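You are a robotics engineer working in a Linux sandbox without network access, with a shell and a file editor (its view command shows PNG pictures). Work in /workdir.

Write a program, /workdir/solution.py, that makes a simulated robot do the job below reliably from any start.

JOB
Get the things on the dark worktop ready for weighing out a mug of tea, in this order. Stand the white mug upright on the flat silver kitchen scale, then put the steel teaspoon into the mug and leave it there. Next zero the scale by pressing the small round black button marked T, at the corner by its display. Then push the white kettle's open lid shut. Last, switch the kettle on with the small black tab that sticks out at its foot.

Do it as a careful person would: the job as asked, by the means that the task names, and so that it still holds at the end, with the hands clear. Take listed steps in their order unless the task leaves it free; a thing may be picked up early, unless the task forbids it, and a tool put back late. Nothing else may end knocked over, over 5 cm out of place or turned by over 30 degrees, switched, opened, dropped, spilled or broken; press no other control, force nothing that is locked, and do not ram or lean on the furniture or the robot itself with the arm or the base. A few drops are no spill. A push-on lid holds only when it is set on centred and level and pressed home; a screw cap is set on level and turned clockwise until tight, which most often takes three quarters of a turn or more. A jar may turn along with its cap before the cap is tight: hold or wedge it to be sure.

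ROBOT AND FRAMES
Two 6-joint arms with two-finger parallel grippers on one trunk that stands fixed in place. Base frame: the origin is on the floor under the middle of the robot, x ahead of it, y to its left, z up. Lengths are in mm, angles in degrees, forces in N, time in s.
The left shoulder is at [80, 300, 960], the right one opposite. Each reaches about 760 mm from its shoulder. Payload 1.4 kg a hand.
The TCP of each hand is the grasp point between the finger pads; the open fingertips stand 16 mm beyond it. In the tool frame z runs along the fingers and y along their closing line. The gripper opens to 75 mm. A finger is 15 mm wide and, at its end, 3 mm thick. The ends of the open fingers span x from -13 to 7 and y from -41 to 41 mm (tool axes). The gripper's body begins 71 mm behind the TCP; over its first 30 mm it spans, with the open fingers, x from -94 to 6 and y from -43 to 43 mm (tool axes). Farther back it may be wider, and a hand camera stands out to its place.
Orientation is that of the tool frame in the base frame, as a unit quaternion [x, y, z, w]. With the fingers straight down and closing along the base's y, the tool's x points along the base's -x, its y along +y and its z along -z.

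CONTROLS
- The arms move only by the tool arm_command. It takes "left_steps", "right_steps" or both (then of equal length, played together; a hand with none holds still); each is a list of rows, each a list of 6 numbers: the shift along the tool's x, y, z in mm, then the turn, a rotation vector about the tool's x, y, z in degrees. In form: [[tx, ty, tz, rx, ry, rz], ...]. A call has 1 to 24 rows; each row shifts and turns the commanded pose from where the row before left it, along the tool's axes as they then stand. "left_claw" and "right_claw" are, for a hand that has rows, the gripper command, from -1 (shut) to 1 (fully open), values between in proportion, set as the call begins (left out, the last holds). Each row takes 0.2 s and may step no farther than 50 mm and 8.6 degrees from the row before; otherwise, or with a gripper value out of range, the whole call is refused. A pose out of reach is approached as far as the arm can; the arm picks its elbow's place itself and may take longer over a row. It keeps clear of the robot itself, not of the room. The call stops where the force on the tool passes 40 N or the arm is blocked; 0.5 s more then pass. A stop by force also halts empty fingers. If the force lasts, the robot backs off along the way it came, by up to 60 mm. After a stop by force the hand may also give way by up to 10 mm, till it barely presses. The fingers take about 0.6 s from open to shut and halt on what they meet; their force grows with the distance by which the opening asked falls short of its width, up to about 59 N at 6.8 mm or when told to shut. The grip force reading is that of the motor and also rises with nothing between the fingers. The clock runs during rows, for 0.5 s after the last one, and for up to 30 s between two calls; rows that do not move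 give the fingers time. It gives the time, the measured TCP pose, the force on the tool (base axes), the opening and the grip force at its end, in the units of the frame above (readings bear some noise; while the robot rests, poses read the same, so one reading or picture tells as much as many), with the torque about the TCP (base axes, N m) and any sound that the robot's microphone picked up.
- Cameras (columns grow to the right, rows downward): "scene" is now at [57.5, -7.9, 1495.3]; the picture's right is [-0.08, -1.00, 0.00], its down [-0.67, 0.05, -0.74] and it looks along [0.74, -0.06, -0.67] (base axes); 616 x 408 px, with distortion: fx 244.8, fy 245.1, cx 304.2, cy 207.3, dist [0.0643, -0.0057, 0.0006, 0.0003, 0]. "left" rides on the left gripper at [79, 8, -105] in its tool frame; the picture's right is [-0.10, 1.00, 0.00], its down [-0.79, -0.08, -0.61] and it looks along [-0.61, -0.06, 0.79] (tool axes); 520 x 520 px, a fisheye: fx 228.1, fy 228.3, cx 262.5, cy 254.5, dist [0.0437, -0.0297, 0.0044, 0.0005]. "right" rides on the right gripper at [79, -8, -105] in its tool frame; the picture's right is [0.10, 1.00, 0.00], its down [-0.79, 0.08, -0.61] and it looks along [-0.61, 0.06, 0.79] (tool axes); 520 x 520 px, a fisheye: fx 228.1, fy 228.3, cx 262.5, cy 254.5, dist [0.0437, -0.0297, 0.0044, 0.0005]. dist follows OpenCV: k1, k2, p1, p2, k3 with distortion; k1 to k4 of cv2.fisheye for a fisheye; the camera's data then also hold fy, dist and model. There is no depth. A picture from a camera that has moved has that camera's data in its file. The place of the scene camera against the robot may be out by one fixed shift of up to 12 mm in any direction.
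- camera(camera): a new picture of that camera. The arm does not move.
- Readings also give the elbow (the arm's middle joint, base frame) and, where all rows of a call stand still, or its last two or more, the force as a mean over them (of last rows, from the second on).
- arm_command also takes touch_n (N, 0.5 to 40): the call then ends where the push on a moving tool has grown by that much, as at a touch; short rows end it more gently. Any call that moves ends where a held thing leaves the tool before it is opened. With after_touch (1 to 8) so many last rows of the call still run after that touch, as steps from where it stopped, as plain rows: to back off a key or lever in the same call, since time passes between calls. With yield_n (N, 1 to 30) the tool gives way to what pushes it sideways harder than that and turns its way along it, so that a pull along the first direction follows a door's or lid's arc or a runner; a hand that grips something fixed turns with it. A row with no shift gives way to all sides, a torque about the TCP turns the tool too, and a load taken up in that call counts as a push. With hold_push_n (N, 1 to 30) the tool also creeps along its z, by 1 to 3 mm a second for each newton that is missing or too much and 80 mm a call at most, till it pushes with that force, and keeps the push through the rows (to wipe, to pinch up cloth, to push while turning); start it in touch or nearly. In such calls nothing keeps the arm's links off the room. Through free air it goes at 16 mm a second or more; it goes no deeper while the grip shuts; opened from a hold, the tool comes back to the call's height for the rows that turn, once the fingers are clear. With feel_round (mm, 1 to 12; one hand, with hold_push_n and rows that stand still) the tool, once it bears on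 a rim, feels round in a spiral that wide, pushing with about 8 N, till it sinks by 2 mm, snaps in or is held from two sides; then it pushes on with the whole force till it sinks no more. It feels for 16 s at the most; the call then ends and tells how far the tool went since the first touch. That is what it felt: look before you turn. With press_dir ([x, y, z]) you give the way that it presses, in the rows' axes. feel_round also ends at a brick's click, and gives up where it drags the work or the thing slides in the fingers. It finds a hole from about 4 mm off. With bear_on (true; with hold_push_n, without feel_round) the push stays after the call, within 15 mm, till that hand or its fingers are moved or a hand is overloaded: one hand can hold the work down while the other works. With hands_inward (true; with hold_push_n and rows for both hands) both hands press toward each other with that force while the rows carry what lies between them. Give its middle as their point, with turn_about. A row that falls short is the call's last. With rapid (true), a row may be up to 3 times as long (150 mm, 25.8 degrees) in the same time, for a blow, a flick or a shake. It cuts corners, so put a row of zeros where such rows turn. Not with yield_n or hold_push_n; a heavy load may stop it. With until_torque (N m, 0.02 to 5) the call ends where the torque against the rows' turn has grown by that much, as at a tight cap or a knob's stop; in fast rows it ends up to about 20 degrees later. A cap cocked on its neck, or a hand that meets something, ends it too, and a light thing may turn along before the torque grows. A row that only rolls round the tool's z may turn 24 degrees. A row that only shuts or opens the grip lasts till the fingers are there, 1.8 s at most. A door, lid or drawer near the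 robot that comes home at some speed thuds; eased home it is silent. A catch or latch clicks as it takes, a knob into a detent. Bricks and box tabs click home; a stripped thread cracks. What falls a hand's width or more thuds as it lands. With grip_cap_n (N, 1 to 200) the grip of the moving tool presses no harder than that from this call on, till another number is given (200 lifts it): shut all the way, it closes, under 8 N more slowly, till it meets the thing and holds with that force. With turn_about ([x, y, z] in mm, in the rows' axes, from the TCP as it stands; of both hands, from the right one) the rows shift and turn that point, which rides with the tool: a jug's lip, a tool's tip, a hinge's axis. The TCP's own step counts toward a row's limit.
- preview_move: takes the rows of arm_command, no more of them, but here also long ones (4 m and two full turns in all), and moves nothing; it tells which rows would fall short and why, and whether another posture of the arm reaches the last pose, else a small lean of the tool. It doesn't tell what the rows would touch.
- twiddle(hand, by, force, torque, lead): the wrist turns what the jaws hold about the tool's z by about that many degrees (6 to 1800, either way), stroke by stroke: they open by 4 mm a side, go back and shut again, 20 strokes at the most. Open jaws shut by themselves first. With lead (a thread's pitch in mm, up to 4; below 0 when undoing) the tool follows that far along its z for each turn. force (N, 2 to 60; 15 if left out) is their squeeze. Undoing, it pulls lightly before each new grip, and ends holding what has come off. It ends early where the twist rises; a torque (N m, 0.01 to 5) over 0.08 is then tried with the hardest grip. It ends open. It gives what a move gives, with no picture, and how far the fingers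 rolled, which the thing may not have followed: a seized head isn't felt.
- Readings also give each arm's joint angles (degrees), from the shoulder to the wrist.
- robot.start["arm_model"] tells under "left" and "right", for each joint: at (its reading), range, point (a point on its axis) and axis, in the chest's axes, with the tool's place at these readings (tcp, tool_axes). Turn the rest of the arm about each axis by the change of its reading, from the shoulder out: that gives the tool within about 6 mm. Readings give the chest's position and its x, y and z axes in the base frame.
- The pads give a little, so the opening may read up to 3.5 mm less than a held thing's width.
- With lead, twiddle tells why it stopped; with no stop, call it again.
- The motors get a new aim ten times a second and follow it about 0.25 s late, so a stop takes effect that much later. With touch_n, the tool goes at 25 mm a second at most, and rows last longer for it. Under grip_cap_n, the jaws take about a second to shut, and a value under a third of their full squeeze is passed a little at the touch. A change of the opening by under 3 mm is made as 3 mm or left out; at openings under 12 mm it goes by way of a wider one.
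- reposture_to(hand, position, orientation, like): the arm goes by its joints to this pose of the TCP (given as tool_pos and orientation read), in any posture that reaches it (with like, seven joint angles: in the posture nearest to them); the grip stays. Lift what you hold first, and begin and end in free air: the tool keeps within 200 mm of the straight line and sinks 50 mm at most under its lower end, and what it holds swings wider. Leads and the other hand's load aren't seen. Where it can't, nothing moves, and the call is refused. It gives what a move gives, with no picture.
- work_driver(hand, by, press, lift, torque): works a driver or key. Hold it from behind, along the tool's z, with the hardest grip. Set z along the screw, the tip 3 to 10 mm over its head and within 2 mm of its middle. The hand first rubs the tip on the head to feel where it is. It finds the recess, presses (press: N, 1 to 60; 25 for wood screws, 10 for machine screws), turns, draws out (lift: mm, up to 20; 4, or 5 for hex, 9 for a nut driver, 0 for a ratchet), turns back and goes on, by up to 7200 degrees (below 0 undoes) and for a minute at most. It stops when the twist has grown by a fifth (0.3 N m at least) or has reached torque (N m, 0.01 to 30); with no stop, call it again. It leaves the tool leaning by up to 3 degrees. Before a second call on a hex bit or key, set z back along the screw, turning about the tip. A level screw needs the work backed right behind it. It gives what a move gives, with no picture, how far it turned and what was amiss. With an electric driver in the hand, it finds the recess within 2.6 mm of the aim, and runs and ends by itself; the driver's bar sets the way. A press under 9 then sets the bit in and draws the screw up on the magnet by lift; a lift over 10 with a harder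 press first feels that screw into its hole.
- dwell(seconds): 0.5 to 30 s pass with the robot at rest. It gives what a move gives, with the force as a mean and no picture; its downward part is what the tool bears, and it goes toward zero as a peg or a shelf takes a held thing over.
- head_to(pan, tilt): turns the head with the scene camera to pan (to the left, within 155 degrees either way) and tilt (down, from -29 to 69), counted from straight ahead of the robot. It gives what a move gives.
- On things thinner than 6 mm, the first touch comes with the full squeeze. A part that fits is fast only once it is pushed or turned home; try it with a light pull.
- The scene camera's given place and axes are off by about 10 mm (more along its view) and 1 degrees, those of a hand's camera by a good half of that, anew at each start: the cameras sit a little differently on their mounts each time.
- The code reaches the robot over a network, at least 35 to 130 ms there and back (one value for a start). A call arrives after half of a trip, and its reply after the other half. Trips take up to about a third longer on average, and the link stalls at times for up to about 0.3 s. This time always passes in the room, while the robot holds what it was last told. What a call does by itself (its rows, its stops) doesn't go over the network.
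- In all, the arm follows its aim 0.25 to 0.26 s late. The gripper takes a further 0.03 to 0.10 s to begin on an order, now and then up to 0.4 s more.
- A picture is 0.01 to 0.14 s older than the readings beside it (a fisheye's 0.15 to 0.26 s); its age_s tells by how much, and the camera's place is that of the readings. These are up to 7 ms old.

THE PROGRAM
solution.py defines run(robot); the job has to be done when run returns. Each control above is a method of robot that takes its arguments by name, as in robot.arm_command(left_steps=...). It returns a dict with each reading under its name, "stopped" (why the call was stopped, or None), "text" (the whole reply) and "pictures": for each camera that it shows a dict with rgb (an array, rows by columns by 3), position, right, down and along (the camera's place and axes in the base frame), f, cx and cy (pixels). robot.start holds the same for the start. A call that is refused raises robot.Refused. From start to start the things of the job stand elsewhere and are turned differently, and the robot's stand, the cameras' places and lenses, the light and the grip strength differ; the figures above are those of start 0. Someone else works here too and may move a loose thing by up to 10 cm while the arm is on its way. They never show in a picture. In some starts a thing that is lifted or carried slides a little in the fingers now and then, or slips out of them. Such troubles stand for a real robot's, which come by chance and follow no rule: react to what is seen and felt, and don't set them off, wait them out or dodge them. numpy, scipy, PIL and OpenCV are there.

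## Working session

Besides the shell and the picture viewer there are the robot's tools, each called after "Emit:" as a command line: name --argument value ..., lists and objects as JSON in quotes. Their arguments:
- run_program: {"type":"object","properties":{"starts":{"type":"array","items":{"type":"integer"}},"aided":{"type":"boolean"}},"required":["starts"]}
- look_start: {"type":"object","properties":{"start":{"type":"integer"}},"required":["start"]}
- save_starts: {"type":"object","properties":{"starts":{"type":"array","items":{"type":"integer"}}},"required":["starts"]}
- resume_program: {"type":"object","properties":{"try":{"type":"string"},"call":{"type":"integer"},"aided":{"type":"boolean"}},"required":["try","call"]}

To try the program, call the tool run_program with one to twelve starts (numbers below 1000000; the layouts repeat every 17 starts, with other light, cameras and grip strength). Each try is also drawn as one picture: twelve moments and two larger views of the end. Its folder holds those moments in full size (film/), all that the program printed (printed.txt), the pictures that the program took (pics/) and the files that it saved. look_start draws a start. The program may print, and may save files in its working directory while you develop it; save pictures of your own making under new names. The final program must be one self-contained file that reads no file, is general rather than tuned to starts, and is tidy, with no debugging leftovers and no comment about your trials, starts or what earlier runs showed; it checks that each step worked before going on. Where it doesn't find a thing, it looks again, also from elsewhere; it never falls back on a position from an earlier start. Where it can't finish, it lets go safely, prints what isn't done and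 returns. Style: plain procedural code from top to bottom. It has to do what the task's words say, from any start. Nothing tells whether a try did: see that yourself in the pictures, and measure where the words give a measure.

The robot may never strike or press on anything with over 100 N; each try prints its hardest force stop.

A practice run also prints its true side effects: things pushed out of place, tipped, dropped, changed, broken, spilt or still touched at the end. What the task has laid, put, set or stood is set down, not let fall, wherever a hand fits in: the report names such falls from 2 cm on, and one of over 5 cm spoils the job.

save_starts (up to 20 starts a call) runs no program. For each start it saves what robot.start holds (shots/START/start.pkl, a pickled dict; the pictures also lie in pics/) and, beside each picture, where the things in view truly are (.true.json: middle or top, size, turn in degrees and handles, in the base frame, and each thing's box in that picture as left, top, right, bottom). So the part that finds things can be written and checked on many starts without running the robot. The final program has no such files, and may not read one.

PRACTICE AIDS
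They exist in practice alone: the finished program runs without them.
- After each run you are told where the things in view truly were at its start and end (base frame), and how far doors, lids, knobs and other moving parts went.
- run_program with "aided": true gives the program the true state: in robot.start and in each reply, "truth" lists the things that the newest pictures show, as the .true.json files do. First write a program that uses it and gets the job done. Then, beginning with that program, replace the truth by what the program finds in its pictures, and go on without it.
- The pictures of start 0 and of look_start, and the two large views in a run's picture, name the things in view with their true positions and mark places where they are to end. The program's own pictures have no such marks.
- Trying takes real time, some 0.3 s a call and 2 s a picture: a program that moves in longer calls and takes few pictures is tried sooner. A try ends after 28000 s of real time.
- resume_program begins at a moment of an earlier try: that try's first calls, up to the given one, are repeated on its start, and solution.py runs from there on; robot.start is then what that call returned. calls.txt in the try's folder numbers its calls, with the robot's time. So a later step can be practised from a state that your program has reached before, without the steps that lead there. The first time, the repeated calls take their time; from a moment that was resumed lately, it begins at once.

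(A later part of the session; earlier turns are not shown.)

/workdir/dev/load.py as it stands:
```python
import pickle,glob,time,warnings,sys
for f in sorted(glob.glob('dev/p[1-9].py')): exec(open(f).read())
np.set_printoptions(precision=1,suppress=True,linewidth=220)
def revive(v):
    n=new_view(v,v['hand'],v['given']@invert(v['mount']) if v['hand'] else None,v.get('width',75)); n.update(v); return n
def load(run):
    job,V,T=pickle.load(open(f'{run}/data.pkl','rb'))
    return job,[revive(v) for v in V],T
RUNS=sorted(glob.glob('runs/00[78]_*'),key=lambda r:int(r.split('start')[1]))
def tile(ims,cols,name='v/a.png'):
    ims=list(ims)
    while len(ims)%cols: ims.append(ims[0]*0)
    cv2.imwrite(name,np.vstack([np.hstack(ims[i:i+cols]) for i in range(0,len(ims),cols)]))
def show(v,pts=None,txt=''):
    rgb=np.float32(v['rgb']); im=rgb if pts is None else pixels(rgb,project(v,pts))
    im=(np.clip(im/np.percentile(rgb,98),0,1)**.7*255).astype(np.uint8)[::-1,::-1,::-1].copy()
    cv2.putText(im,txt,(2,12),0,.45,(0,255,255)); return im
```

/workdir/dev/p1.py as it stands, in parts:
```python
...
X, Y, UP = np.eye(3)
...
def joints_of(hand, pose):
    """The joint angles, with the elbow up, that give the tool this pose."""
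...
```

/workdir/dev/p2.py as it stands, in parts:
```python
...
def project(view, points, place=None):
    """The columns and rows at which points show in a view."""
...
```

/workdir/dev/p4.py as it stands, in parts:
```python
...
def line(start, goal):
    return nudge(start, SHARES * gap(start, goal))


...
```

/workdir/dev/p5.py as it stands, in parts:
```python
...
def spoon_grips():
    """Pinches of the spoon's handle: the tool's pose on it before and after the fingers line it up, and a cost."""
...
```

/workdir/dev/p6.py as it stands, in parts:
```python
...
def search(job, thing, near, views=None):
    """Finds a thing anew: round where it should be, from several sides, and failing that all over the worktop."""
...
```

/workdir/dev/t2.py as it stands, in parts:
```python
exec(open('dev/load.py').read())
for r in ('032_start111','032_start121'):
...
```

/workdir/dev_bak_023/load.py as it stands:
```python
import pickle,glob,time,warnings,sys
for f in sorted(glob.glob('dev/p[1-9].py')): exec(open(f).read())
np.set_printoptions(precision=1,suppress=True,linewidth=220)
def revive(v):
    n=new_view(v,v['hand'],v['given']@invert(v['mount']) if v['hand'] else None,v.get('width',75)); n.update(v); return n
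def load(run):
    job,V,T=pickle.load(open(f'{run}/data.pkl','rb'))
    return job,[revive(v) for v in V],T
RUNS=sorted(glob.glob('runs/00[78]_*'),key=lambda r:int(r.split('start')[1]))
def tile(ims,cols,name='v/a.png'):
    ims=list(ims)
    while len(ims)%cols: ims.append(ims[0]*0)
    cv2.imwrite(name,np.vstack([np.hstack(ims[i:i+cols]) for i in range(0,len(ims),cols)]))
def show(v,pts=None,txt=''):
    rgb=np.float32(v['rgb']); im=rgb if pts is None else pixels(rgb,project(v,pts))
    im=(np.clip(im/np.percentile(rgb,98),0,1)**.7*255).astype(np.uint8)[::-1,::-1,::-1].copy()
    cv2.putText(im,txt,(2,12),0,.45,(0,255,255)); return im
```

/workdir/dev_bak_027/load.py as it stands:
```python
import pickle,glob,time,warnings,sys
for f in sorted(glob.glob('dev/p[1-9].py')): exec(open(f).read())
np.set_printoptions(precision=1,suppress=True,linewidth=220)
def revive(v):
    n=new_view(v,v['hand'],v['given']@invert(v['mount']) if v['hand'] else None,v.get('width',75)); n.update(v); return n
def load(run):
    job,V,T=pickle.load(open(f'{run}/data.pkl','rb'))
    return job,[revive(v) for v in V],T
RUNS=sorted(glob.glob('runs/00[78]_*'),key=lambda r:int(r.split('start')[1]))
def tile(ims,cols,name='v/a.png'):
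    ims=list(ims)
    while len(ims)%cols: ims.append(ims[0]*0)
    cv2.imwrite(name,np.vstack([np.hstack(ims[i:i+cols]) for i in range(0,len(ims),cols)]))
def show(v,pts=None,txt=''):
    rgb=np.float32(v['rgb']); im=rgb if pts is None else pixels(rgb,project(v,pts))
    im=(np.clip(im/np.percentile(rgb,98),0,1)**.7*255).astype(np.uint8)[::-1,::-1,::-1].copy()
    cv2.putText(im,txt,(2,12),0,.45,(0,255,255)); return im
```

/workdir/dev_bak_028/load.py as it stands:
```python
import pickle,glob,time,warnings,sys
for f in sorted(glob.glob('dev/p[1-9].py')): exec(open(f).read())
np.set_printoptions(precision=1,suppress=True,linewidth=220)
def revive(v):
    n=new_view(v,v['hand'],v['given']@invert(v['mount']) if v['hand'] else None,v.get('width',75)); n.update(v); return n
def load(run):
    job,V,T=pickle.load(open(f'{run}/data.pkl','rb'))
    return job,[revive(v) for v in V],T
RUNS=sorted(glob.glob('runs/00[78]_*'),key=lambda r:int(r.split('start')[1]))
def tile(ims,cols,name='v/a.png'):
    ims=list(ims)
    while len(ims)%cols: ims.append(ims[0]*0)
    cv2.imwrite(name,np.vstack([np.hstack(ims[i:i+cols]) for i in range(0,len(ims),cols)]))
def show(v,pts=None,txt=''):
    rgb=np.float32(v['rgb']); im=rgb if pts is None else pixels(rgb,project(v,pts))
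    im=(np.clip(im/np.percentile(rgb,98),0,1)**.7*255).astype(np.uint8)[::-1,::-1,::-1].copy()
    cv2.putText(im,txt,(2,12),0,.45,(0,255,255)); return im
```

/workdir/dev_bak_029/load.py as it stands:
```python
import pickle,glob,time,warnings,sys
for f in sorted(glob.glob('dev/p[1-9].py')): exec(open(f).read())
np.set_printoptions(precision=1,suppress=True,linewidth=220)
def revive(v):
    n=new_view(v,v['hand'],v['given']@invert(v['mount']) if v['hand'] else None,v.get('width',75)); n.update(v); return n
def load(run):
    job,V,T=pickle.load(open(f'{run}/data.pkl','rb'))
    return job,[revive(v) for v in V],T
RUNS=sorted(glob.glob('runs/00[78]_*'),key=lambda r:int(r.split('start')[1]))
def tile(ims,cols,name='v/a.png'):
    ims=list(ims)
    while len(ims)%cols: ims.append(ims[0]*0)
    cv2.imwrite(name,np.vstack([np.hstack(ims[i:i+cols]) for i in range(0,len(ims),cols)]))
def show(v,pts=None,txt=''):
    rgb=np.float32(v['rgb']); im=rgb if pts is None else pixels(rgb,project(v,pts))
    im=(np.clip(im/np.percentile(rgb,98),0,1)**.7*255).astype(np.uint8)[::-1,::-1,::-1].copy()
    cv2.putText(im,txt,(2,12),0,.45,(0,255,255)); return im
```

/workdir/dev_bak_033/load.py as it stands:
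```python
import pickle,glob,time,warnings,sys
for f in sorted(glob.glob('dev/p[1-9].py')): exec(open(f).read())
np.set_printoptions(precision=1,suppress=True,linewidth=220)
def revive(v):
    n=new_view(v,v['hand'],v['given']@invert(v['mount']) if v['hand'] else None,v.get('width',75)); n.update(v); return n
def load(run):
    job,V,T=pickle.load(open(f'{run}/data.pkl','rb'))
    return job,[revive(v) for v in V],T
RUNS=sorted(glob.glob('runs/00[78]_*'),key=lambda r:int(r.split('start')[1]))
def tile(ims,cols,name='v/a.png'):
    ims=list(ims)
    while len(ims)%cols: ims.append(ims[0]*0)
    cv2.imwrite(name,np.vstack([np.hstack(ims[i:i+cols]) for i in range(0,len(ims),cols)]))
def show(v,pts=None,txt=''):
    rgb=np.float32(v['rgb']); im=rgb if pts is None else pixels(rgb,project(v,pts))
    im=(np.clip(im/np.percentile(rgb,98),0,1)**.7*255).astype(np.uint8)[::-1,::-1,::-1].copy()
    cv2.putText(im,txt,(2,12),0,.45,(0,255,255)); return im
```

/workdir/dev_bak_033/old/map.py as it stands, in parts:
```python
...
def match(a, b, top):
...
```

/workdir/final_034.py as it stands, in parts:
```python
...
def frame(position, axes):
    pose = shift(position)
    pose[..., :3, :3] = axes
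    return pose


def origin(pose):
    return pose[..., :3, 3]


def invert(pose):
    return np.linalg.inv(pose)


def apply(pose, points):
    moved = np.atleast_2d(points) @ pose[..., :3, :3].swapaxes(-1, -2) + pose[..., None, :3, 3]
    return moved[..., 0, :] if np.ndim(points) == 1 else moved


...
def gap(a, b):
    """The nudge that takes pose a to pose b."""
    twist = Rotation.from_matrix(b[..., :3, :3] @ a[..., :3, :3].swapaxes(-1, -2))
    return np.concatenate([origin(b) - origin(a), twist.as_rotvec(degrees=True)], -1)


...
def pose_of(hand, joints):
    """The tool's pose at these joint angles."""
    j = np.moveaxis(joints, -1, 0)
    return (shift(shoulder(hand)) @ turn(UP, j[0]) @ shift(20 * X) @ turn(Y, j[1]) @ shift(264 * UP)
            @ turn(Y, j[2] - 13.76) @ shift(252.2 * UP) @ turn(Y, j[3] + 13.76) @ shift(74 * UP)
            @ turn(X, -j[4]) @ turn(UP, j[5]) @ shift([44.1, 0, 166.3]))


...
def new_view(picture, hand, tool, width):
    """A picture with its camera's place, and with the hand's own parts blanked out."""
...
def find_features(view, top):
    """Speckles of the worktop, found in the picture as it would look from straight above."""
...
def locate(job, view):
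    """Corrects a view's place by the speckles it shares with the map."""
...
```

Emit:
run_program --starts '[217]' --aided false

```text
start 217: the program ran to its end; ended at 434 s after 197 calls; force stops 0; side effects: none; picture: runs/035_start217/film.png
truly, at the start (base frame, mm): mug middle [546.0, -355.0, 957.0], turned -84.0 degrees; kitchen scale pan top [587.0, 42.0, 928.0], turned 180.0 degrees; teaspoon middle [451.0, -99.0, 917.0], turned 72.0 degrees; tea mug top [544.0, -337.0, 917.0], turned -84.0 degrees; kitchen scale tare button middle [532.0, 146.0, 929.0], slid to -0.0 (shut 0.0, open 2.0); kettle lid middle [713.0, -305.0, 1182.0], turned to 82.0 degrees (shut 0.0, open 82.0); kettle switch middle [615.0, -307.0, 948.0], turned to 0.0 degrees (shut 0.0, open 14.0); kitchen scale middle [587.0, 60.0, 919.0], turned 180.0 degrees; top sink counter drawer middle [669.0, -239.0, 787.0], slid to 0.0 (shut 0.0, open 475.0); kettle base middle [712.0, -252.0, 921.0], turned -90.0 degrees; kettle middle [712.0, -283.0, 1024.0], turned -90.0 degrees; kitchen timer middle [700.0, -480.0, 927.0], turned -90.0 degrees; dial middle [700.0, -480.0, 958.0], turned to 0.0 degrees (shut 0.0, open 355.0); second sink counter drawer middle [669.0, -239.0, 641.0], slid to 0.0 (shut 0.0, open 475.0)
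truly, at the end (base frame, mm): mug middle [590.0, 51.0, 975.0], turned -1.0 degrees; teaspoon middle [591.0, 71.0, 1002.0], turned -148.0 degrees; tea mug top [572.0, 51.0, 935.0], turned -1.0 degrees; kitchen scale tare button middle [533.0, 146.0, 929.0], slid to -0.0 (shut 0.0, open 2.0); kettle lid middle [713.0, -255.0, 1125.0], turned to -0.0 degrees (shut 0.0, open 82.0); kettle switch middle [616.0, -307.0, 939.0], turned to 14.0 degrees (shut 0.0, open 14.0); dial middle [700.0, -480.0, 958.0], turned to 0.0 degrees (shut 0.0, open 355.0); kitchen timer middle [700.0, -480.0, 927.0], turned -90.0 degrees
truly, parts that move: kitchen scale tare button slides from 0 (shut) to 2 (open) mm: -0 at the start, -0 to 2 on the way, -0 at the end; kettle lid turns from 0 (shut) to 82 (open) degrees: 82 at the start, -0 to 82 on the way, -0 at the end; kettle switch turns from 0 (shut) to 14 (open) degrees: 0 at the start, 0 to 14 on the way, 14 at the end; top sink counter drawer slides from 0 (shut) to 475 (open) mm: 0 at the start, 0 to 0 on the way, 0 at the end; dial turns from 0 (shut) to 355 (open) degrees: 0 at the start, 0 to 0 on the way, 0 at the end; second sink counter drawer slides from 0 (shut) to 475 (open) mm: 0 at the start, 0 to 0 on the way, 0 at the end
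```

```bash
cd /workdir; cat > solution.py <<'E'
def run(robot):
    print(robot.start["text"][:1200])
    r = robot.dwell(seconds=0.6)
    print({k: r[k] for k in r if k.startswith("right")})
    for c in ("scene", "right"):
        r = robot.camera(camera=c)
        print(c, [t for t in r["truth"] if "spoon" in str(t) or "mug" in str(t)])
E
cat runs/034_start217/pics/145_right.json; sed -n 100,104p runs/034_start217/calls.txt
```

```text
{"position": [461.3, -15.8, 1090.9], "right": [-0.5091, 0.8597, -0.0409], "down": [-0.3271, -0.1494, 0.9331], "along": [0.7962, 0.4884, 0.3573], "f": 228.1, "cx": 262.5, "cy": 254.5, "fy": 228.3, "dist": [0.0437, -0.0297, 0.0044, 0.0005], "model": "fisheye", "age_s": 0.168}100 221.2 s camera
101 231.9 s arm_command
102 233.1 s dwell
103 233.2 s camera
104 235.8 s arm_command
```

Emit:
resume_program --try "034_start217" --call 119 --aided true

```text
start 217: the program ran to its end; ended at 274 s after 3 calls; force stops 0; side effects: teaspoon is still touched; picture: runs/036_start217/film.png
truly, at the start (base frame, mm): mug middle [546.0, -355.0, 957.0], turned -84.0 degrees; kitchen scale pan top [587.0, 42.0, 928.0], turned 180.0 degrees; teaspoon middle [451.0, -99.0, 917.0], turned 72.0 degrees; tea mug top [544.0, -337.0, 917.0], turned -84.0 degrees; kitchen scale tare button middle [532.0, 146.0, 929.0], slid to -0.0 (shut 0.0, open 2.0); kettle lid middle [713.0, -305.0, 1182.0], turned to 82.0 degrees (shut 0.0, open 82.0); kettle switch middle [615.0, -307.0, 948.0], turned to 0.0 degrees (shut 0.0, open 14.0); kitchen scale middle [587.0, 60.0, 919.0], turned 180.0 degrees; top sink counter drawer middle [669.0, -239.0, 787.0], slid to 0.0 (shut 0.0, open 475.0); kettle base middle [712.0, -252.0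, 921.0], turned -90.0 degrees; kettle middle [712.0, -283.0, 1024.0], turned -90.0 degrees; kitchen timer middle [700.0, -480.0, 927.0], turned -90.0 degrees; dial middle [700.0, -480.0, 958.0], turned to 0.0 degrees (shut 0.0, open 355.0); second sink counter drawer middle [669.0, -239.0, 641.0], slid to 0.0 (shut 0.0, open 475.0)
truly, at the end (base frame, mm): mug middle [572.0, 37.0, 975.0], turned -75.0 degrees; kitchen scale pan top [588.0, 42.0, 928.0], turned -180.0 degrees; teaspoon middle [581.0, 66.0, 1110.0], turned 64.0 degrees; tea mug top [567.0, 54.0, 935.0], turned -75.0 degrees; kitchen scale tare button middle [533.0, 146.0, 929.0], slid to -0.0 (shut 0.0, open 2.0); kettle lid middle [713.0, -305.0, 1182.0], turned to 81.9 degrees (shut 0.0, open 82.0); kettle switch middle [615.0, -307.0, 948.0], turned to -0.0 degrees (shut 0.0, open 14.0); kitchen scale middle [588.0, 60.0, 919.0], turned -180.0 degrees; scouring pad middle [807.0, -60.0, 914.0], its own corners [[734.0, -7.0, 914.0], [786.0, -148.0, 914.0], [880.0, -113.0, 914.0], [828.0, 28.0, 914.0]], 100% lying open; kettle middle [712.0, -283.0, 1024.0], turned -90.0 degrees; bottle cap middle [952.0, -40.0, 1118.0], turned -80.0 degrees; kettle base middle [712.0, -252.0, 921.0], turned -90.0 degrees; washing-up liquid middle [952.0, -40.0, 1016.0], turned -80.0 degrees
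truly, parts that move: kitchen scale tare button slides from 0 (shut) to 2 (open) mm: -0 at the start, -0 to -0 on the way, -0 at the end; kettle lid turns from 0 (shut) to 82 (open) degrees: 82 at the start, 81.9 to 82 on the way, 81.9 at the end; kettle switch turns from 0 (shut) to 14 (open) degrees: 0 at the start, 0 to 0 on the way, -0 at the end; top sink counter drawer slides from 0 (shut) to 475 (open) mm: 0 at the start, 0 to 0 on the way, 0 at the end; dial turns from 0 (shut) to 355 (open) degrees: 0 at the start, 0 to 0 on the way, 0 at the end; second sink counter drawer slides from 0 (shut) to 475 (open) mm: 0 at the start, 0 to 0 on the way, 0 at the end
taken
{'right_tool_pos': [565.5, 48.6, 1137.2], 'right_orientation': [-0.186, 0.781, 0.169, 0.572], 'right_contact_force': [-4.6, -3.6, -2.2], 'right_mean force': [-3.93, -3.43, -1.92], 'right_moment': [0.01, 0.05, 0.04], 'right_width': 2.0, 'right_grasp_force': 16.9, 'right_joint angles': [35.8, 30.0, 0.0, 60.0, 16.8, 95.6, 4.8], 'right_elbow': [182.9, -210.9, 1188.8]}
scene [{'name': 'mug', 'centre': [572.0, 37.0, 975.0], 'size': [116.0, 78.0, 95.0], 'yaw': -75.0, 'tilt': 0, 'foot_top_z': [928.0, 1023.0], 'handles': [[586.0, -15.0, 983.0]]}, {'name': 'teaspoon', 'centre': [581.0, 66.0, 1110.0], 'size': [140.0, 29.0, 14.0], 'yaw': 64.0, 'tilt': 100, 'foot_top_z': [1039.0, 1181.0], 'handles': [[578.0, 61.0, 1129.0]]}, {'name': 'tea mug', 'top': [567.0, 54.0, 935.0], 'size': [51.0, 51.0], 'yaw': -75.0}]
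right [{'name': 'mug', 'centre': [572.0, 37.0, 975.0], 'size': [116.0, 78.0, 95.0], 'yaw': -75.0, 'tilt': 0, 'foot_top_z': [928.0, 1023.0], 'handles': [[586.0, -15.0, 983.0]]}, {'name': 'teaspoon', 'centre': [581.0, 66.0, 1110.0], 'size': [140.0, 29.0, 14.0], 'yaw': 64.0, 'tilt': 100, 'foot_top_z': [1039.0, 1181.0], 'handles': [[578.0, 61.0, 1129.0]]}, {'name': 'tea mug', 'top': [567.0, 54.0, 935.0], 'size': [51.0, 51.0], 'yaw': -75.0}]
```

```bash
cd /workdir; cp final_034.py solution.py; cat > dev/repics.py <<'E'
# rebuild located views of a run that has no data.pkl, from its pictures
import json, os
from PIL import Image
def repics(run, ref):
    job, V, _ = load(ref)
    job.keys = V[:7]
    for k in job.keys: find_features(k, job.top)
    nominal = {v['hand']: v['mount'] for v in V if v['hand']}
    out = {}
    for f in sorted(glob.glob(run + '/pics/*.json')):
        if 'true' in f: continue
        n = os.path.basename(f)[:-5]; hand = n.split('_')[1]; hand = None if hand == 'scene' else hand
        p = json.load(open(f)); p['rgb'] = np.array(Image.open(f[:-5] + '.png').convert('RGB')); p.setdefault('model', 'pinhole')
        if not hand:
            v = new_view(p, None, None, 0); v['place'] = V[0]['place']
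        else:
            axes = np.column_stack([p["right"], p["down"], p["along"]])
            place = frame(p["position"], Rotation.from_matrix(axes).as_matrix())
            v = new_view(p, hand, place @ invert(nominal[hand]), 75)
            v['place'] = pose_of(hand, v['joints'] + job.bias[hand]) @ job.mount[hand]
            v['prior'] = v['place']; v['located'] = locate(job, v)
        out[n] = v
    return job, out
E
cat > /tmp/t.py <<'E'
exec(open('dev/load.py').read()); exec(open('dev/repics.py').read())
job,W=repics('runs/034_start217','runs/035_start217')
for n,v in W.items():
    if v['hand'] and 115<int(n[:3])<180: print(n,v['located'],gap(v['prior'],v['place']))
pickle.dump((job,W),open('/tmp/w217.pkl','wb'))
v=W['145_right']; tool=v['place']@invert(job.mount['right']); print(origin(tool), tool[:3,2], tool[:3,0])
for p in ([581,66,1110],[578,61,1129],[591.5,83.6,1043],[567,54,1043]): print(apply(invert(tool),np.array(p,float)))
print(job.top)
E
python3 /tmp/t.py; grep -n "plan_transfer spoon" -A45 runs/035_start217/log.txt | cut -c1-170 | head -70
```

```text
117_right True [-1.3  0.9 -1.  -0.4 -0.3 -0. ]
120_right True [-0.8  1.2  0.2 -0.5  0.3  0.2]
123_right True [-2.1  1.7 -3.5 -0.8 -0.8  0.1]
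127_right True [-0.6  3.8 -2.7 -1.3 -0.2  0.2]
145_right False [0. 0. 0. 0. 0. 0.]
161_left True [ 0.8  1.7 -0.7  0.4  0.2 -0.2]
165_left True [ 2.3 -0.2 -1.1  0.6  0.4 -0.3]
168_left True [ 1.1  1.6 -0.2  0.3  0.2  0. ]
171_left True [ 1.5  1.6 -1.6  0.4  0.2  0. ]
174_left True [ 1.1  1.7 -1.6  0.4  0.3 -0.3]
178_left True [ 0.6  0.9 -1.6  0.5  0.2 -0.3]
[ 560.8   58.6 1140.7] [ 0.8  0.5 -0.3] [-0.2 -0.1 -1. ]
[23.9 -4.2 28.6]
[ 6.9 -6.6 18.6]
[84.   4.4 63.5]
[93.2 -9.3 28.8]
905.3541984086843
81:  plan_transfer spoon[453 -91 905 yaw 73]
82-  = right final=final cost 2.0 goal [577 67 1013 yaw -150 TILT 86 to -150] J[15 30 83 65 12 102] -> J[37 30 82 -6 -7 2] (1.1s)
83-  #75 t178 r  tip[448.1 -122.9 71.5] F1 lag[-1 -1 -1 0 1 -0] w75.2 g0    miss[2 1 1]
84-  #77 LOOK 16 right drift[1.3 1.3 -0.8 -1.4 -0.1 0.2]
85-  seen_in_place 
86-  = [453 -91 905 yaw 73] (0.0s)
87-  grasp 
88-    #78 t182 r W32 tip[448.1 -122.6 70.3] F-0 lag[-0 -0 -1 0 1 -0] w32.4 g0   
89-    #79 t184 r  tip[446.0 -111.6 40.7] F1 lag[-1 2 -1 1 0 0] w32.4 g0    miss[0 -2 0]
90-    #80 t186 r  tip[446.1 -108.8 16.9] F2 lag[-1 2 -4 1 1 0] w32.4 g0    miss[0 0 3]
91-    #81 t187 r  tip[446.3 -108.6 14.8] F2 lag[-2 2 -4 0 1 0] w32.4 g0    miss[1 0 0]
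92-    #82 t190 r  tip[445.5 -108.0 5.4] F7 lag[-1 1 -12 -1 1 0] w32.8 g0    miss[-0 1 8]
93-    #83 t191 r  tip[445.6 -108.3 5.2] F7 lag[-1 1 -11 -1 1 0] w32.4 g0    EXERT -1.0
94-    #84 t195 r W0 tip[445.6 -108.5 5.2] F5 lag[-1 1 -11 -1 1 0] w0.0 g26   
95-  = False (0.0s)
96-  #85 t197 r  tip[445.6 -108.3 5.3] F3 lag[-1 1 -12 -1 1 0] w0.0 g26    EXERT 0.0
97-  #86 t199 r W13 tip[450.1 -108.2 5.5] F5 lag[-6 1 -12 -1 2 1] w14.0 g0   
98-  #87 t201 r W32 tip[456.8 -107.8 6.4] F4 lag[-12 1 -12 -1 3 1] w32.0 g0   
99-  #88 t204 r  tip[441.2 -121.6 63.6] F-3 lag[-0 -2 8 0 -1 0] w32.0 g0    miss[-12 3 -21]
100-  #89 t206 r W75 tip[441.5 -121.6 65.4] F-1 lag[-0 -2 6 0 -1 0] w74.8 g0   
101-  search spoon near 445 -89 905
102-    #90 t209 r  tip[428.3 -99.6 74.0] F1 lag[17 17 19 -13 -23 56] w74.8 g0   
103-    #91 t212 r  tip[448.5 -89.6 84.3] F-5 lag[1 2 9 1 -1 1] w74.8 g0    miss[-1 -2 -9]
104-    #93 LOOK 17 right drift[-0.1 0.2 -1.5 -0.6 -0.2 -0.0]
105-    #94 t217 r  tip[451.4 -72.9 108.0] F-3 lag[-1 -0 8 1 -1 0] w74.8 g0    miss[1 0 -9]
106-    #96 LOOK 18 right drift[-0.9 0.9 -1.6 -0.6 0.3 0.2]
107-    #97 t222 r  tip[461.2 -95.9 112.9] F-1 lag[-0 1 4 0 -1 -0] w74.8 g0    miss[0 -1 -4]
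108-    #99 LOOK 19 right drift[-0.8 1.8 -1.4 -0.8 -0.7 0.1]
109-    spoon_matches 
110-    = 1.63[484 -138 905 yaw 72] 1.09[472 -179 905 yaw -107] (5.6s)
111-  = [484 -138 905 yaw 72] (6.5s)
112:  plan_transfer spoon[484 -138 905 yaw 72]
113-  = right final=final cost 2.4 goal [578 66 1013 yaw -150 TILT 86 to -165] J[8 24 93 50 11 96] -> J[38 30 82 -6 -11 3] (1.3s)
114-  #100 t235 r  tip[464.9 -170.0 66.7] F-1 lag[-2 -1 4 0 -0 -0] w74.8 g0    miss[2 1 -4]
115-  #102 LOOK 20 right drift[1.1 0.8 -1.1 -1.2 0.0 0.1]
116-  seen_in_place 
117-  = [484 -138 905 yaw 72] (0.0s)
118-  grasp 
119-    #103 t239 r W32 tip[465.2 -169.9 65.7] F1 lag[-1 -0 3 0 -0 -0] w32.0 g0   
120-    #104 t241 r  tip[478.2 -158.8 49.3] F2 lag[-1 3 -4 0 0 0] w32.0 g0    miss[1 -3 8]
121-    #105 t242 r  tip[476.8 -155.9 40.8] F0 lag[-1 3 -3 0 1 0] w32.0 g0    miss[-1 0 -2]
122-    #106 t244 r  tip[478.7 -154.2 17.6] F2 lag[-2 2 -5 -0 1 0] w32.0 g0    miss[1 1 2]
123-    #107 t246 r  tip[476.8 -154.2 14.1] F-1 lag[-2 1 -3 -0 0 0] w32.0 g0    miss[-0 1 -2]
124-    #108 t248 r  tip[477.4 -154.1 8.4] F7 lag[-2 -1 -13 -0 1 0] w32.0 g0    miss[0 1 10]
125-    #109 t250 r  tip[477.3 -154.4 8.2] F8 lag[-2 -0 -12 -1 1 0] w32.0 g0    EXERT -1.0
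126-    #110 t253 r W0 tip[477.0 -155.2 5.9] F4 lag[-1 1 -10 -1 1 0] w6.8 g48   
127-    #111 t255 r  tip[478.5 -154.3 6.2] F2 lag[-3 -0 -10 -1 1 0] w6.8 g48    EXERT 0.2
128-    #112 t258 r  tip[473.5 -155.9 27.1] F-2 lag[1 0 4 -0 -0 -0] w6.8 g48    miss[-3 -0 -14]
129-    #113 t260 r  tip[475.6 -156.0 36.4] F-3 lag[2 0 7 -0 -1 0] w6.8 g48    miss[-1 -0 -3]
130-    #114 t261 r  tip[477.3 -155.8 39.7] F-2 lag[1 1 8 0 -2 0] w6.8 g47    miss[0 -0 -1]
131-  = True (0.1s)
132-  deliver 
133-    #115 t266 r  tip[534.1 -129.4 152.8] F-0 lag[43 196 62 -40 -52 54] w6.8 g47   
134-    #116 t271 r  tip[566.7 -57.2 212.4] F-0 lag[12 124 6 -20 -26 28] w6.8 g48   
135-    #117 t275 r  tip[578.1 62.8 223.2] F-5 lag[-1 4 -2 -0 -0 1] w6.8 g48    miss[1 -4 2]
136-    #119 LOOK 21 right drift[1.1 0.8 -1.1 -1.2 0.0 0.1]
137-    #120 t278 r  tip[576.4 67.4 223.7] F-1 lag[0 4 -4 -0 0 0] w6.8 g48    miss[-1 1 2]
138-    #121 t282 r  tip[578.6 70.7 160.9] F0 lag[-3 -0 -41 0 -1 0] w6.8 g48   
139-    #122 t286 r  tip[577.5 69.7 123.2] F3 lag[-2 0 -3 -0 -0 0] w6.8 g47    miss[2 3 -0]
140-    #123 t287 r  tip[577.3 70.3 123.1] F2 lag[-2 -0 -3 -0 0 -0] w6.8 g48    EXERT -0.0
141-  = None (1.1s)
142-  #124 t289 r  tip[577.3 70.3 123.0] F0 lag[-2 -0 -3 -0 0 -0] w6.8 g47    EXERT 0.0
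143-  #125 t291 r W13 tip[577.5 69.9 122.9] F1 lag[-2 0 -3 -0 0 -0] w13.6 g0   
144-  #126 t293 r W32 tip[577.5 70.0 122.8] F1 lag[-2 0 -3 -0 0 -0] w31.6 g0   
145-  #127 t296 r  tip[522.0 39.3 145.2] F1 lag[-6 -0 4 0 0 -0] w31.6 g0    miss[4 0 -7]
146-  #128 t298 r W75 tip[520.6 38.3 142.9] F0 lag[-5 1 6 1 -0 -0] w75.2 g0   
147-  #129 t302 r  tip[532.1 -271.1 168.3] F-1 lag[-226 -201 -30 10 22 -30] w75.2 g0   
148-  #130 t305 r  tip[304.3 -482.1 133.9] F3 lag[-3 1 -1 -0 -1 0] w75.2 g0    miss[3 -1 1]
149-  #131 t310 l  tip[535.4 63.1 205.4] F-2 lag[2 -2 -1 -0 -0 0] w75.2 g0    miss[-2 2 1]
150-  #133 LOOK 22 left drift[0.6 1.2 -1.9 0.4 0.2 -0.1]
```

```bash
cd /workdir; ls runs | sed 's/_.*//' | uniq -c | tr '\n' ' '; echo; cat > /tmp/s.py <<'E'
import glob,re
n=0
for r in sorted(glob.glob('runs/0[12][0-9]_*')+glob.glob('runs/03[35]_*')):
    try: L=open(r+'/log.txt').read().splitlines()
    except: continue
    if any('DROP' in l for l in L): continue
    thing=None;out=[];ind=False;seq=[]
    for l in L:
        t=l.strip()
        if t.startswith('plan_transfer'): thing=t.split()[1][:2]
        if t.startswith('= ') and 'final=' in t: kind=t.split()[2][6:]
        if t.startswith('deliver') and thing=='sp': ind=True;seq=[]
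        elif ind and t.startswith('= '):
            ind=False; n+=1
            ws=[w for w,_ in seq]
            if ws and (max(ws)-min(ws)>1.0 or min(ws)<3): out.append(kind+' '+' '.join('%.1f'%w if i and abs(w-ws[i-1])<1 else '%.1f@%s'%(w,p) for i,(w,p) in enumerate(seq)))
        elif ind:
            m=re.search(r'tip\[(\S+) (\S+) (\S+)\].* w([\d.]+) g',t)
            if m: seq.append((float(m.group(4)),','.join('%.0f'%float(m.group(i)) for i in (1,2,3))))
    for o in out: print(r[5:],o[:150])
print(n)
E
python3 /tmp/s.py
```

```text
      1 002       2 003       5 004       1 005       1 006       2 007      10 008       2 009       2 010       2 011       8 012       7 013       1 014       1 015       1 016       1 017       1 018       1 019       1 020       1 021       1 022      12 023       8 024       4 025       3 026      12 027      10 028      12 029       8 030       8 031       6 032      12 033      12 034       1 035       1 036 
010_start51 False 0.7@546,22,32 0.7 0.7 0.7 0.7 13.6@546,27,9 31.8@544,27,7 31.8
010_start51 True 1.8@528,56,103 1.8 1.8 1.8 1.8 1.8 1.8 1.8 1.8 13.6@659,194,122 31.5@659,194,122 31.5
010_start53 True 1.6@528,-204,91 1.6 1.6 1.6 1.6 1.6 1.6 1.6 1.6 13.4@589,53,118 31.7@589,53,118 31.7
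012_start55 False 1.8@515,98,31 1.8 1.8 1.8 1.8
012_start56 True 1.4@553,46,110 1.4 1.4 1.4 1.4 1.4 1.4 1.4 1.4
013_start64 True 0.0@403,-123,83
023_start64 True 1.9@507,-123,100 1.9 1.9 1.9 1.9 1.9 1.9
023_start70 True 1.7@566,-149,138 1.7 1.7 1.7 1.7 1.7 1.7
023_start72 False 1.7@571,30,45 1.7 1.7 1.7 1.7
023_start75 False 1.8@518,149,37 1.8 1.8 1.8 1.8
023_start78 True 2.0@515,-98,87 2.0 2.0 2.0 2.0 2.0 2.0
024_start80 True 1.9@545,70,85 1.9 1.9 1.9 1.9 1.9 1.9
024_start81 True 6.7@508,-122,94 6.6 2.0@577,69,226 2.0 2.0 2.0 1.8 1.8
024_start82 True 1.9@554,-42,103 1.9 1.9 1.9 1.9 1.9 1.9 1.9
024_start89 False 1.7@584,36,46 1.7 1.7 1.7 1.7 1.7
025_start106 hop 1.7@595,-208,59 1.7 1.7 1.7 1.7 1.7
025_start72 hop 6.2@574,-183,62 6.2 0.0@561,-247,54
025_start89 final 1.7@552,-8,95 1.7 1.7 1.7 1.7 1.7 1.7
025_start92 final 2.0@580,28,105 2.0 2.0 2.0 2.0 2.0 2.0 2.0 2.0 2.0
027_start112 final 2.1@517,-97,96 2.1 2.1 2.1 2.1 2.1 2.1
027_start115 final 2.2@506,-123,97 2.2 2.2 2.2 2.2 2.2 2.2
027_start118 final 0.0@533,-134,76
027_start118 final 1.7@580,-71,160 1.7 1.7 1.7 1.7 1.7
027_start119 final 1.4@586,52,83 1.4 1.4 1.4 1.4 1.4 1.4 1.4
028_start121 final 1.8@562,-150,137 1.8 1.8 1.8 1.8 1.8 1.8
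028_start122 final 1.9@607,75,136 1.9 1.9 1.9 1.9 1.9 1.9
028_start123 final 1.2@549,15,105 1.2 1.2 1.2 1.2 1.2 1.2 1.2
028_start126 final 1.9@555,14,103 1.9 1.9 1.9 1.9 1.9 1.9
028_start140 hop 0.0@547,-16,33
028_start140 final 1.8@558,-16,92 1.8 1.8 1.8 1.8 1.8 1.8 1.8 1.8
028_start143 final 1.8@551,16,105 1.8 1.8 1.6 1.6 1.6 1.6
028_start157 final 2.0@553,5,89 2.0 2.0 2.0 2.0 2.0 2.0 2.0
028_start160 final 1.9@586,-4,100 1.9 1.9 1.9 1.9 1.9 1.9
029_start1003 final 1.9@603,41,88 1.9 1.9 1.9 1.9 1.9 1.9 1.9 1.9
029_start10091 final 1.8@513,-96,89 1.8 1.8 1.8 1.8 1.8 1.8
029_start8069 final 1.9@518,-184,92 1.9 1.9 1.9 1.9 1.9 1.9
029_start9071 final 0.0@515,-98,88
029_start9071 final 1.9@510,-74,91 1.9 1.9 1.9 1.9 1.9 1.9
033_start204 hop 0.0@572,20,47
033_start204 final 1.4@548,36,73 1.4 1.4 1.4 1.4 1.4 1.4
033_start206 final 1.8@564,-171,137 1.8 1.8 1.8 1.8 1.8 1.8
033_start208 final 2.0@556,-6,86 2.0 2.0 2.0 2.0 2.0 2.0
033_start210 final 1.1@555,-11,91 1.1 1.1 1.1 0.0@665,186,169
033_start211 final 2.0@566,-15,86 2.0 2.0 2.0 2.0 1.8 1.8
033_start213 final 0.0@485,-249,56
122
```

```bash
cd /workdir; ls runs/036_start217/pics; python3 - <<'E'
from PIL import Image
import glob
s=Image.open(sorted(glob.glob('runs/036_start217/pics/*scene.png'))[-1]).convert('RGB').crop((170,120,330,280)).resize((800,800),Image.BICUBIC).point(lambda v:min(255,int(v*2)))
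r=Image.open('runs/034_start217/pics/145_right.png').convert('RGB').crop((130,30,390,290)).resize((800,800),Image.BICUBIC).point(lambda v:min(255,int(v*1.6)))
W=Image.new('RGB',(1600,800));W.paste(s,(0,0));W.paste(r,(800,0));W.save('/tmp/a.png')
E
```

```text
147_right.json
147_right.png
149_scene.json
149_scene.png
150_right.json
150_right.png
```

View /tmp/a.png

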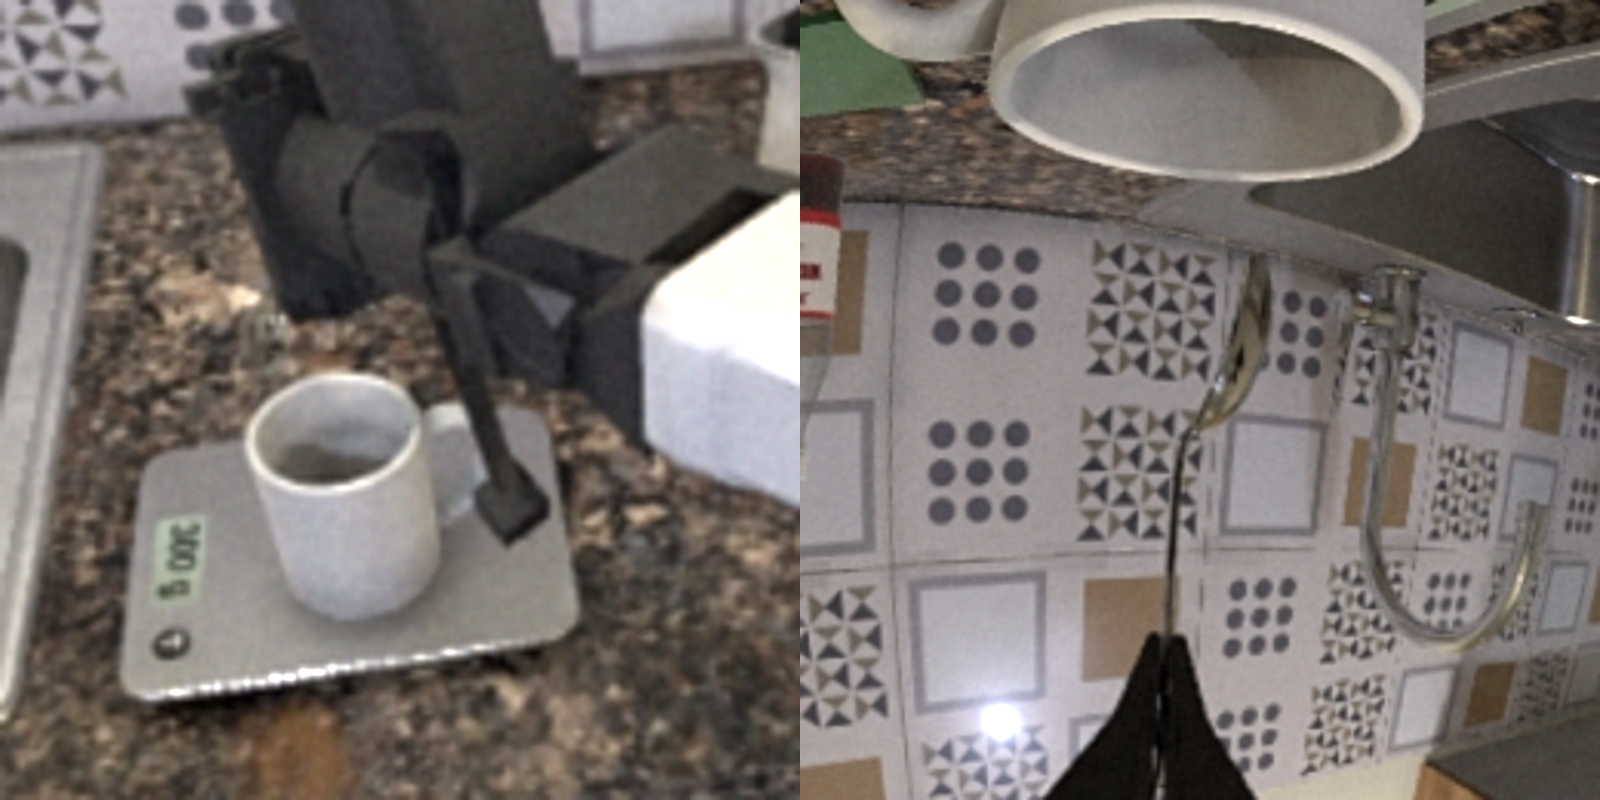

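```bash
cd /workdir; cat > dev/sdata.py <<'E'
# gathers the pictures of the held spoon over the mug, with the planned hold
exec(open('dev/load.py').read())
import re
D=[]
for r in sorted(glob.glob('runs/02[5-9]_*')+glob.glob('runs/03[0-35]_*')):
    try: job,V,T=pickle.load(open(r+'/data.pkl','rb'))
    except Exception: continue
    L=open(r+'/log.txt').read().splitlines()
    for l in L:
        t=l.strip()
        if t.startswith('plan_transfer'): thing=t.split()[1][:2]
        if t.startswith('= ') and 'final=' in t: plan=t
        m=re.match(r'#\d+ LOOK (\d+)',t)
        if m:
            i=int(m.group(1)); v=V[i]
            if v['tag'].endswith('deliver') and thing=='sp' and 'final=final' in plan and v['width']>0.5:
                hand=v['hand']; J=np.array(re.search(r'J\[(.*?)\]',plan).group(1).split(),float)
                grips,held,cost=spoon_grips()
                g=np.abs(joints_of(hand,v['state']['spoon']@grips)-J).max(1); k=(g+1e-3*cost).argmin()
                D.append(dict(run=r[5:],view=v,held=held[k],grip=grips[k],mount=job.mount[hand],err=g[k],before=V[i-1]))
print(len(D),np.array([d['err'] for d in D]))
pickle.dump(D,open('/tmp/sdata.pkl','wb'))
E
python3 dev/sdata.py; cat > /tmp/t.py <<'E'
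exec(open('dev/load.py').read())
D=pickle.load(open('/tmp/sdata.pkl','rb'))
ims=[]
for d in D[:48]:
    v=d['view']; rgb=np.float32(v['rgb']); im=(np.clip(rgb/np.percentile(rgb,98),0,1)**.8*255).astype(np.uint8)[...,::-1].copy()
    pts=project(v,apply(invert(d['held']),np.array([[70,0,10],[24,0,12],[-25,0,6]],float)),d['mount'])
    for p in pts: cv2.line(im,(int(p[0])-40,int(p[1])),(int(p[0])-22,int(p[1])),(0,255,255),1)
    im=im[70:290,200:330].copy()
    h=d['held']; cv2.putText(im,'%s w%.1f'%(d['run'].replace('start',''),v['width']),(2,10),0,.35,(0,255,0))
    ih=invert(h); cv2.putText(im,'a%.0f x%.0f'%(np.degrees(np.arctan2(ih[2,0],ih[0,0])),h[0,3]),(2,215),0,.35,(0,255,0))
    ims.append(cv2.resize(im,None,fx=1.25,fy=1.25))
tile(ims,12,'/tmp/a.png')
E
python3 /tmp/t.py
```

```text
48 [0.5 0.3 0.5 0.5 0.5 0.4 0.4 0.5 0.4 0.5 0.4 0.3 0.5 0.4 0.5 0.5 0.5 0.4 0.5 0.5 0.4 0.4 0.5 0.5 0.3 0.5 0.5 0.5 0.5 0.5 0.5 0.5 0.3 0.5 0.4 0.4 0.5 0.4 0.4 0.5 0.5 0.5 0.4 0.5 0.5 0.4 0.4 0.4]
```

View /tmp/a.png

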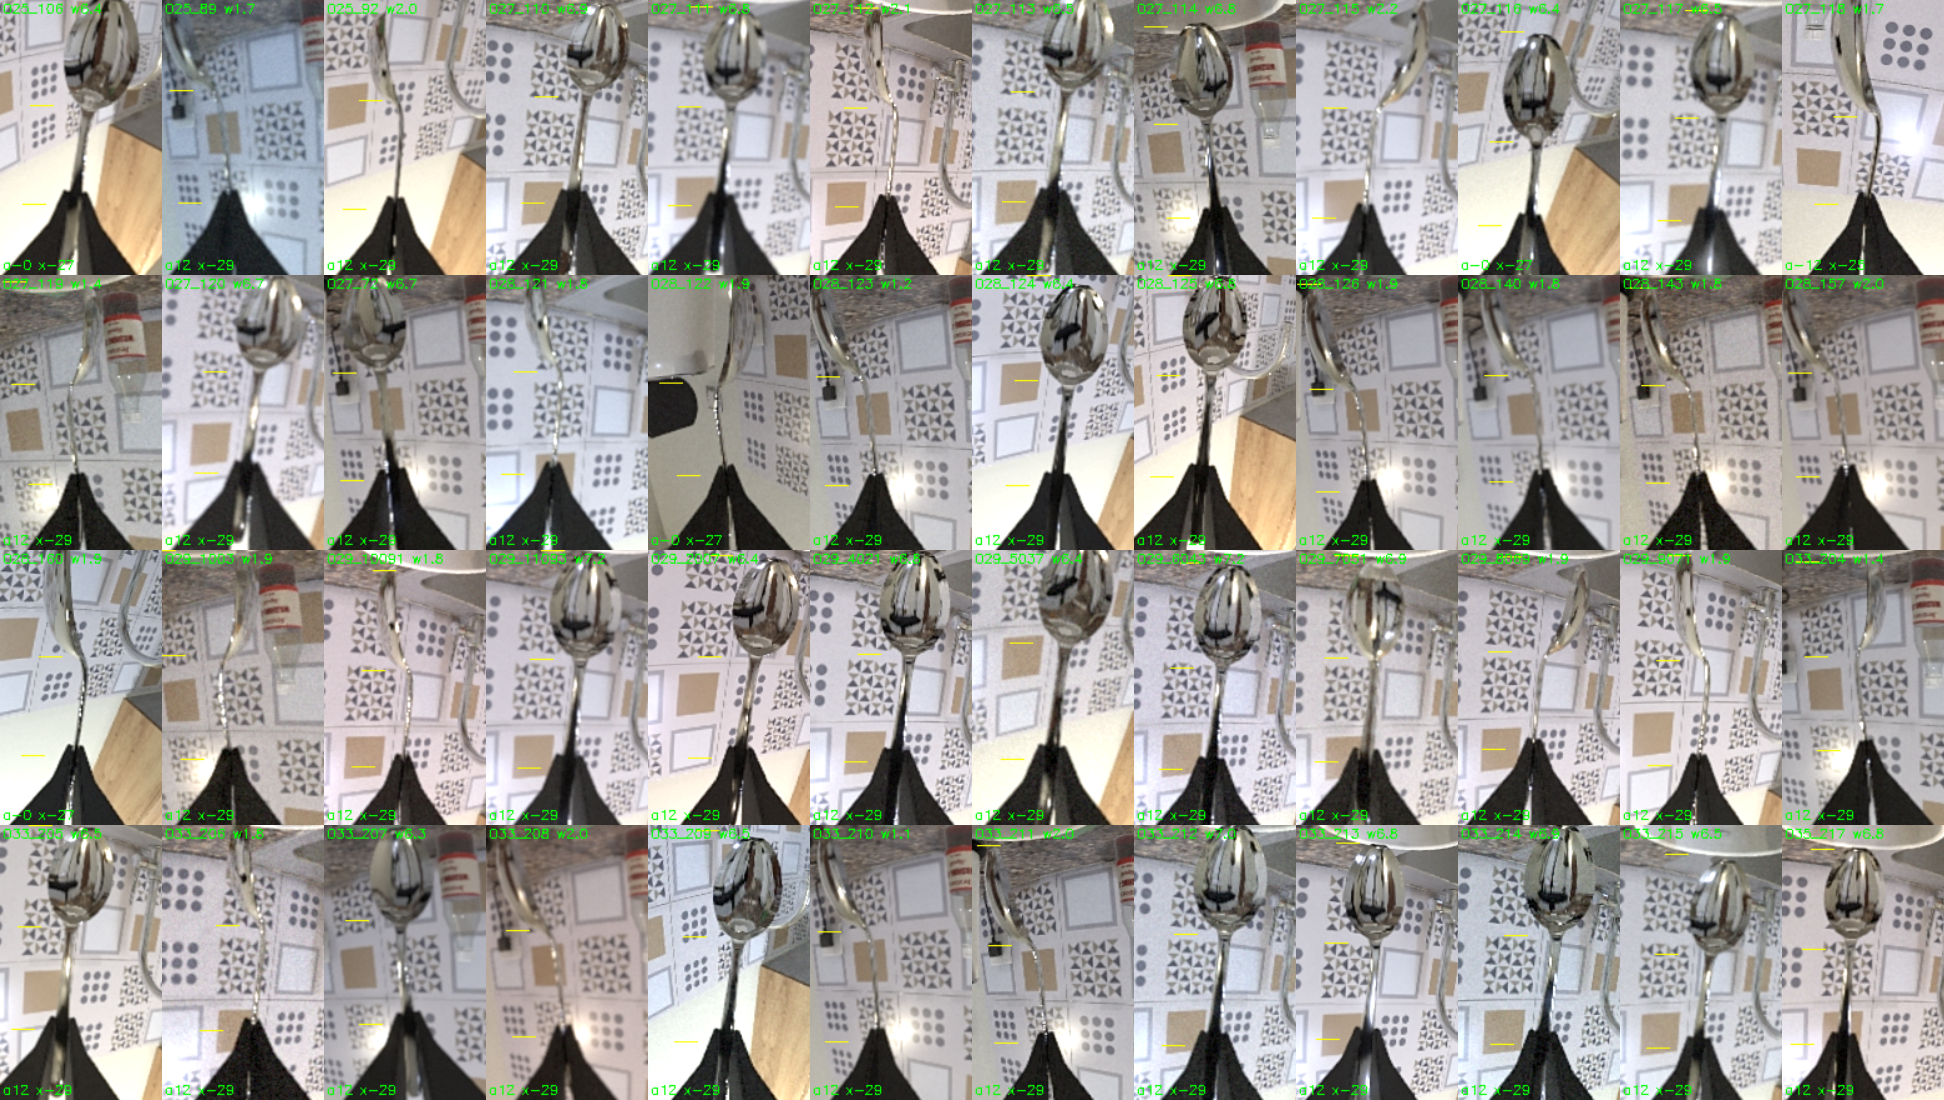

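```bash
cd /workdir; cat > /tmp/t.py <<'E'
exec(open('dev/load.py').read())
D=pickle.load(open('/tmp/sdata.pkl','rb')); job,W=pickle.load(open('/tmp/w217.pkl','rb'))
def rect(v,mount,c,a,txt):
    ax=np.array([np.cos(np.radians(a)),0,np.sin(np.radians(a))])
    s,y=np.meshgrid(np.arange(-30,85,.125),np.arange(-22,22,.125))
    pts=c+s[...,None]*ax+y[...,None]*Y
    rgb=np.float32(v['rgb']); im=cv2.remap(rgb,np.float32(project(v,pts,mount)),None,cv2.INTER_CUBIC)
    im=(np.clip(im/np.percentile(rgb,98),0,1)**.8*255).astype(np.uint8)[...,::-1].copy()
    for t in range(-30,85,10): cv2.line(im,((t+30)*8,0),((t+30)*8,12),(0,255,255)); cv2.putText(im,str(t),((t+30)*8,24),0,.4,(0,255,255))
    for t in range(-20,22,5): cv2.line(im,(0,(t+22)*8),(12,(t+22)*8),(0,255,255))
    cv2.putText(im,txt,(30,340),0,.6,(0,255,0)); return im
ims=[rect(W['145_right'],job.mount['right'],np.array([23.9,0,28.6]),30,'217')]
for d in D:
    if d['run'] in('027_start112','027_start115','029_start10091','028_start122','033_start213'):
        ih=invert(d['held']); ims.append(rect(d['view'],d['mount'],apply(ih,7*UP),np.degrees(np.arctan2(ih[2,0],ih[0,0])),d['run']))
tile(ims,2,'/tmp/a.png')
E
python3 /tmp/t.py
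```

```text
(no output)
```

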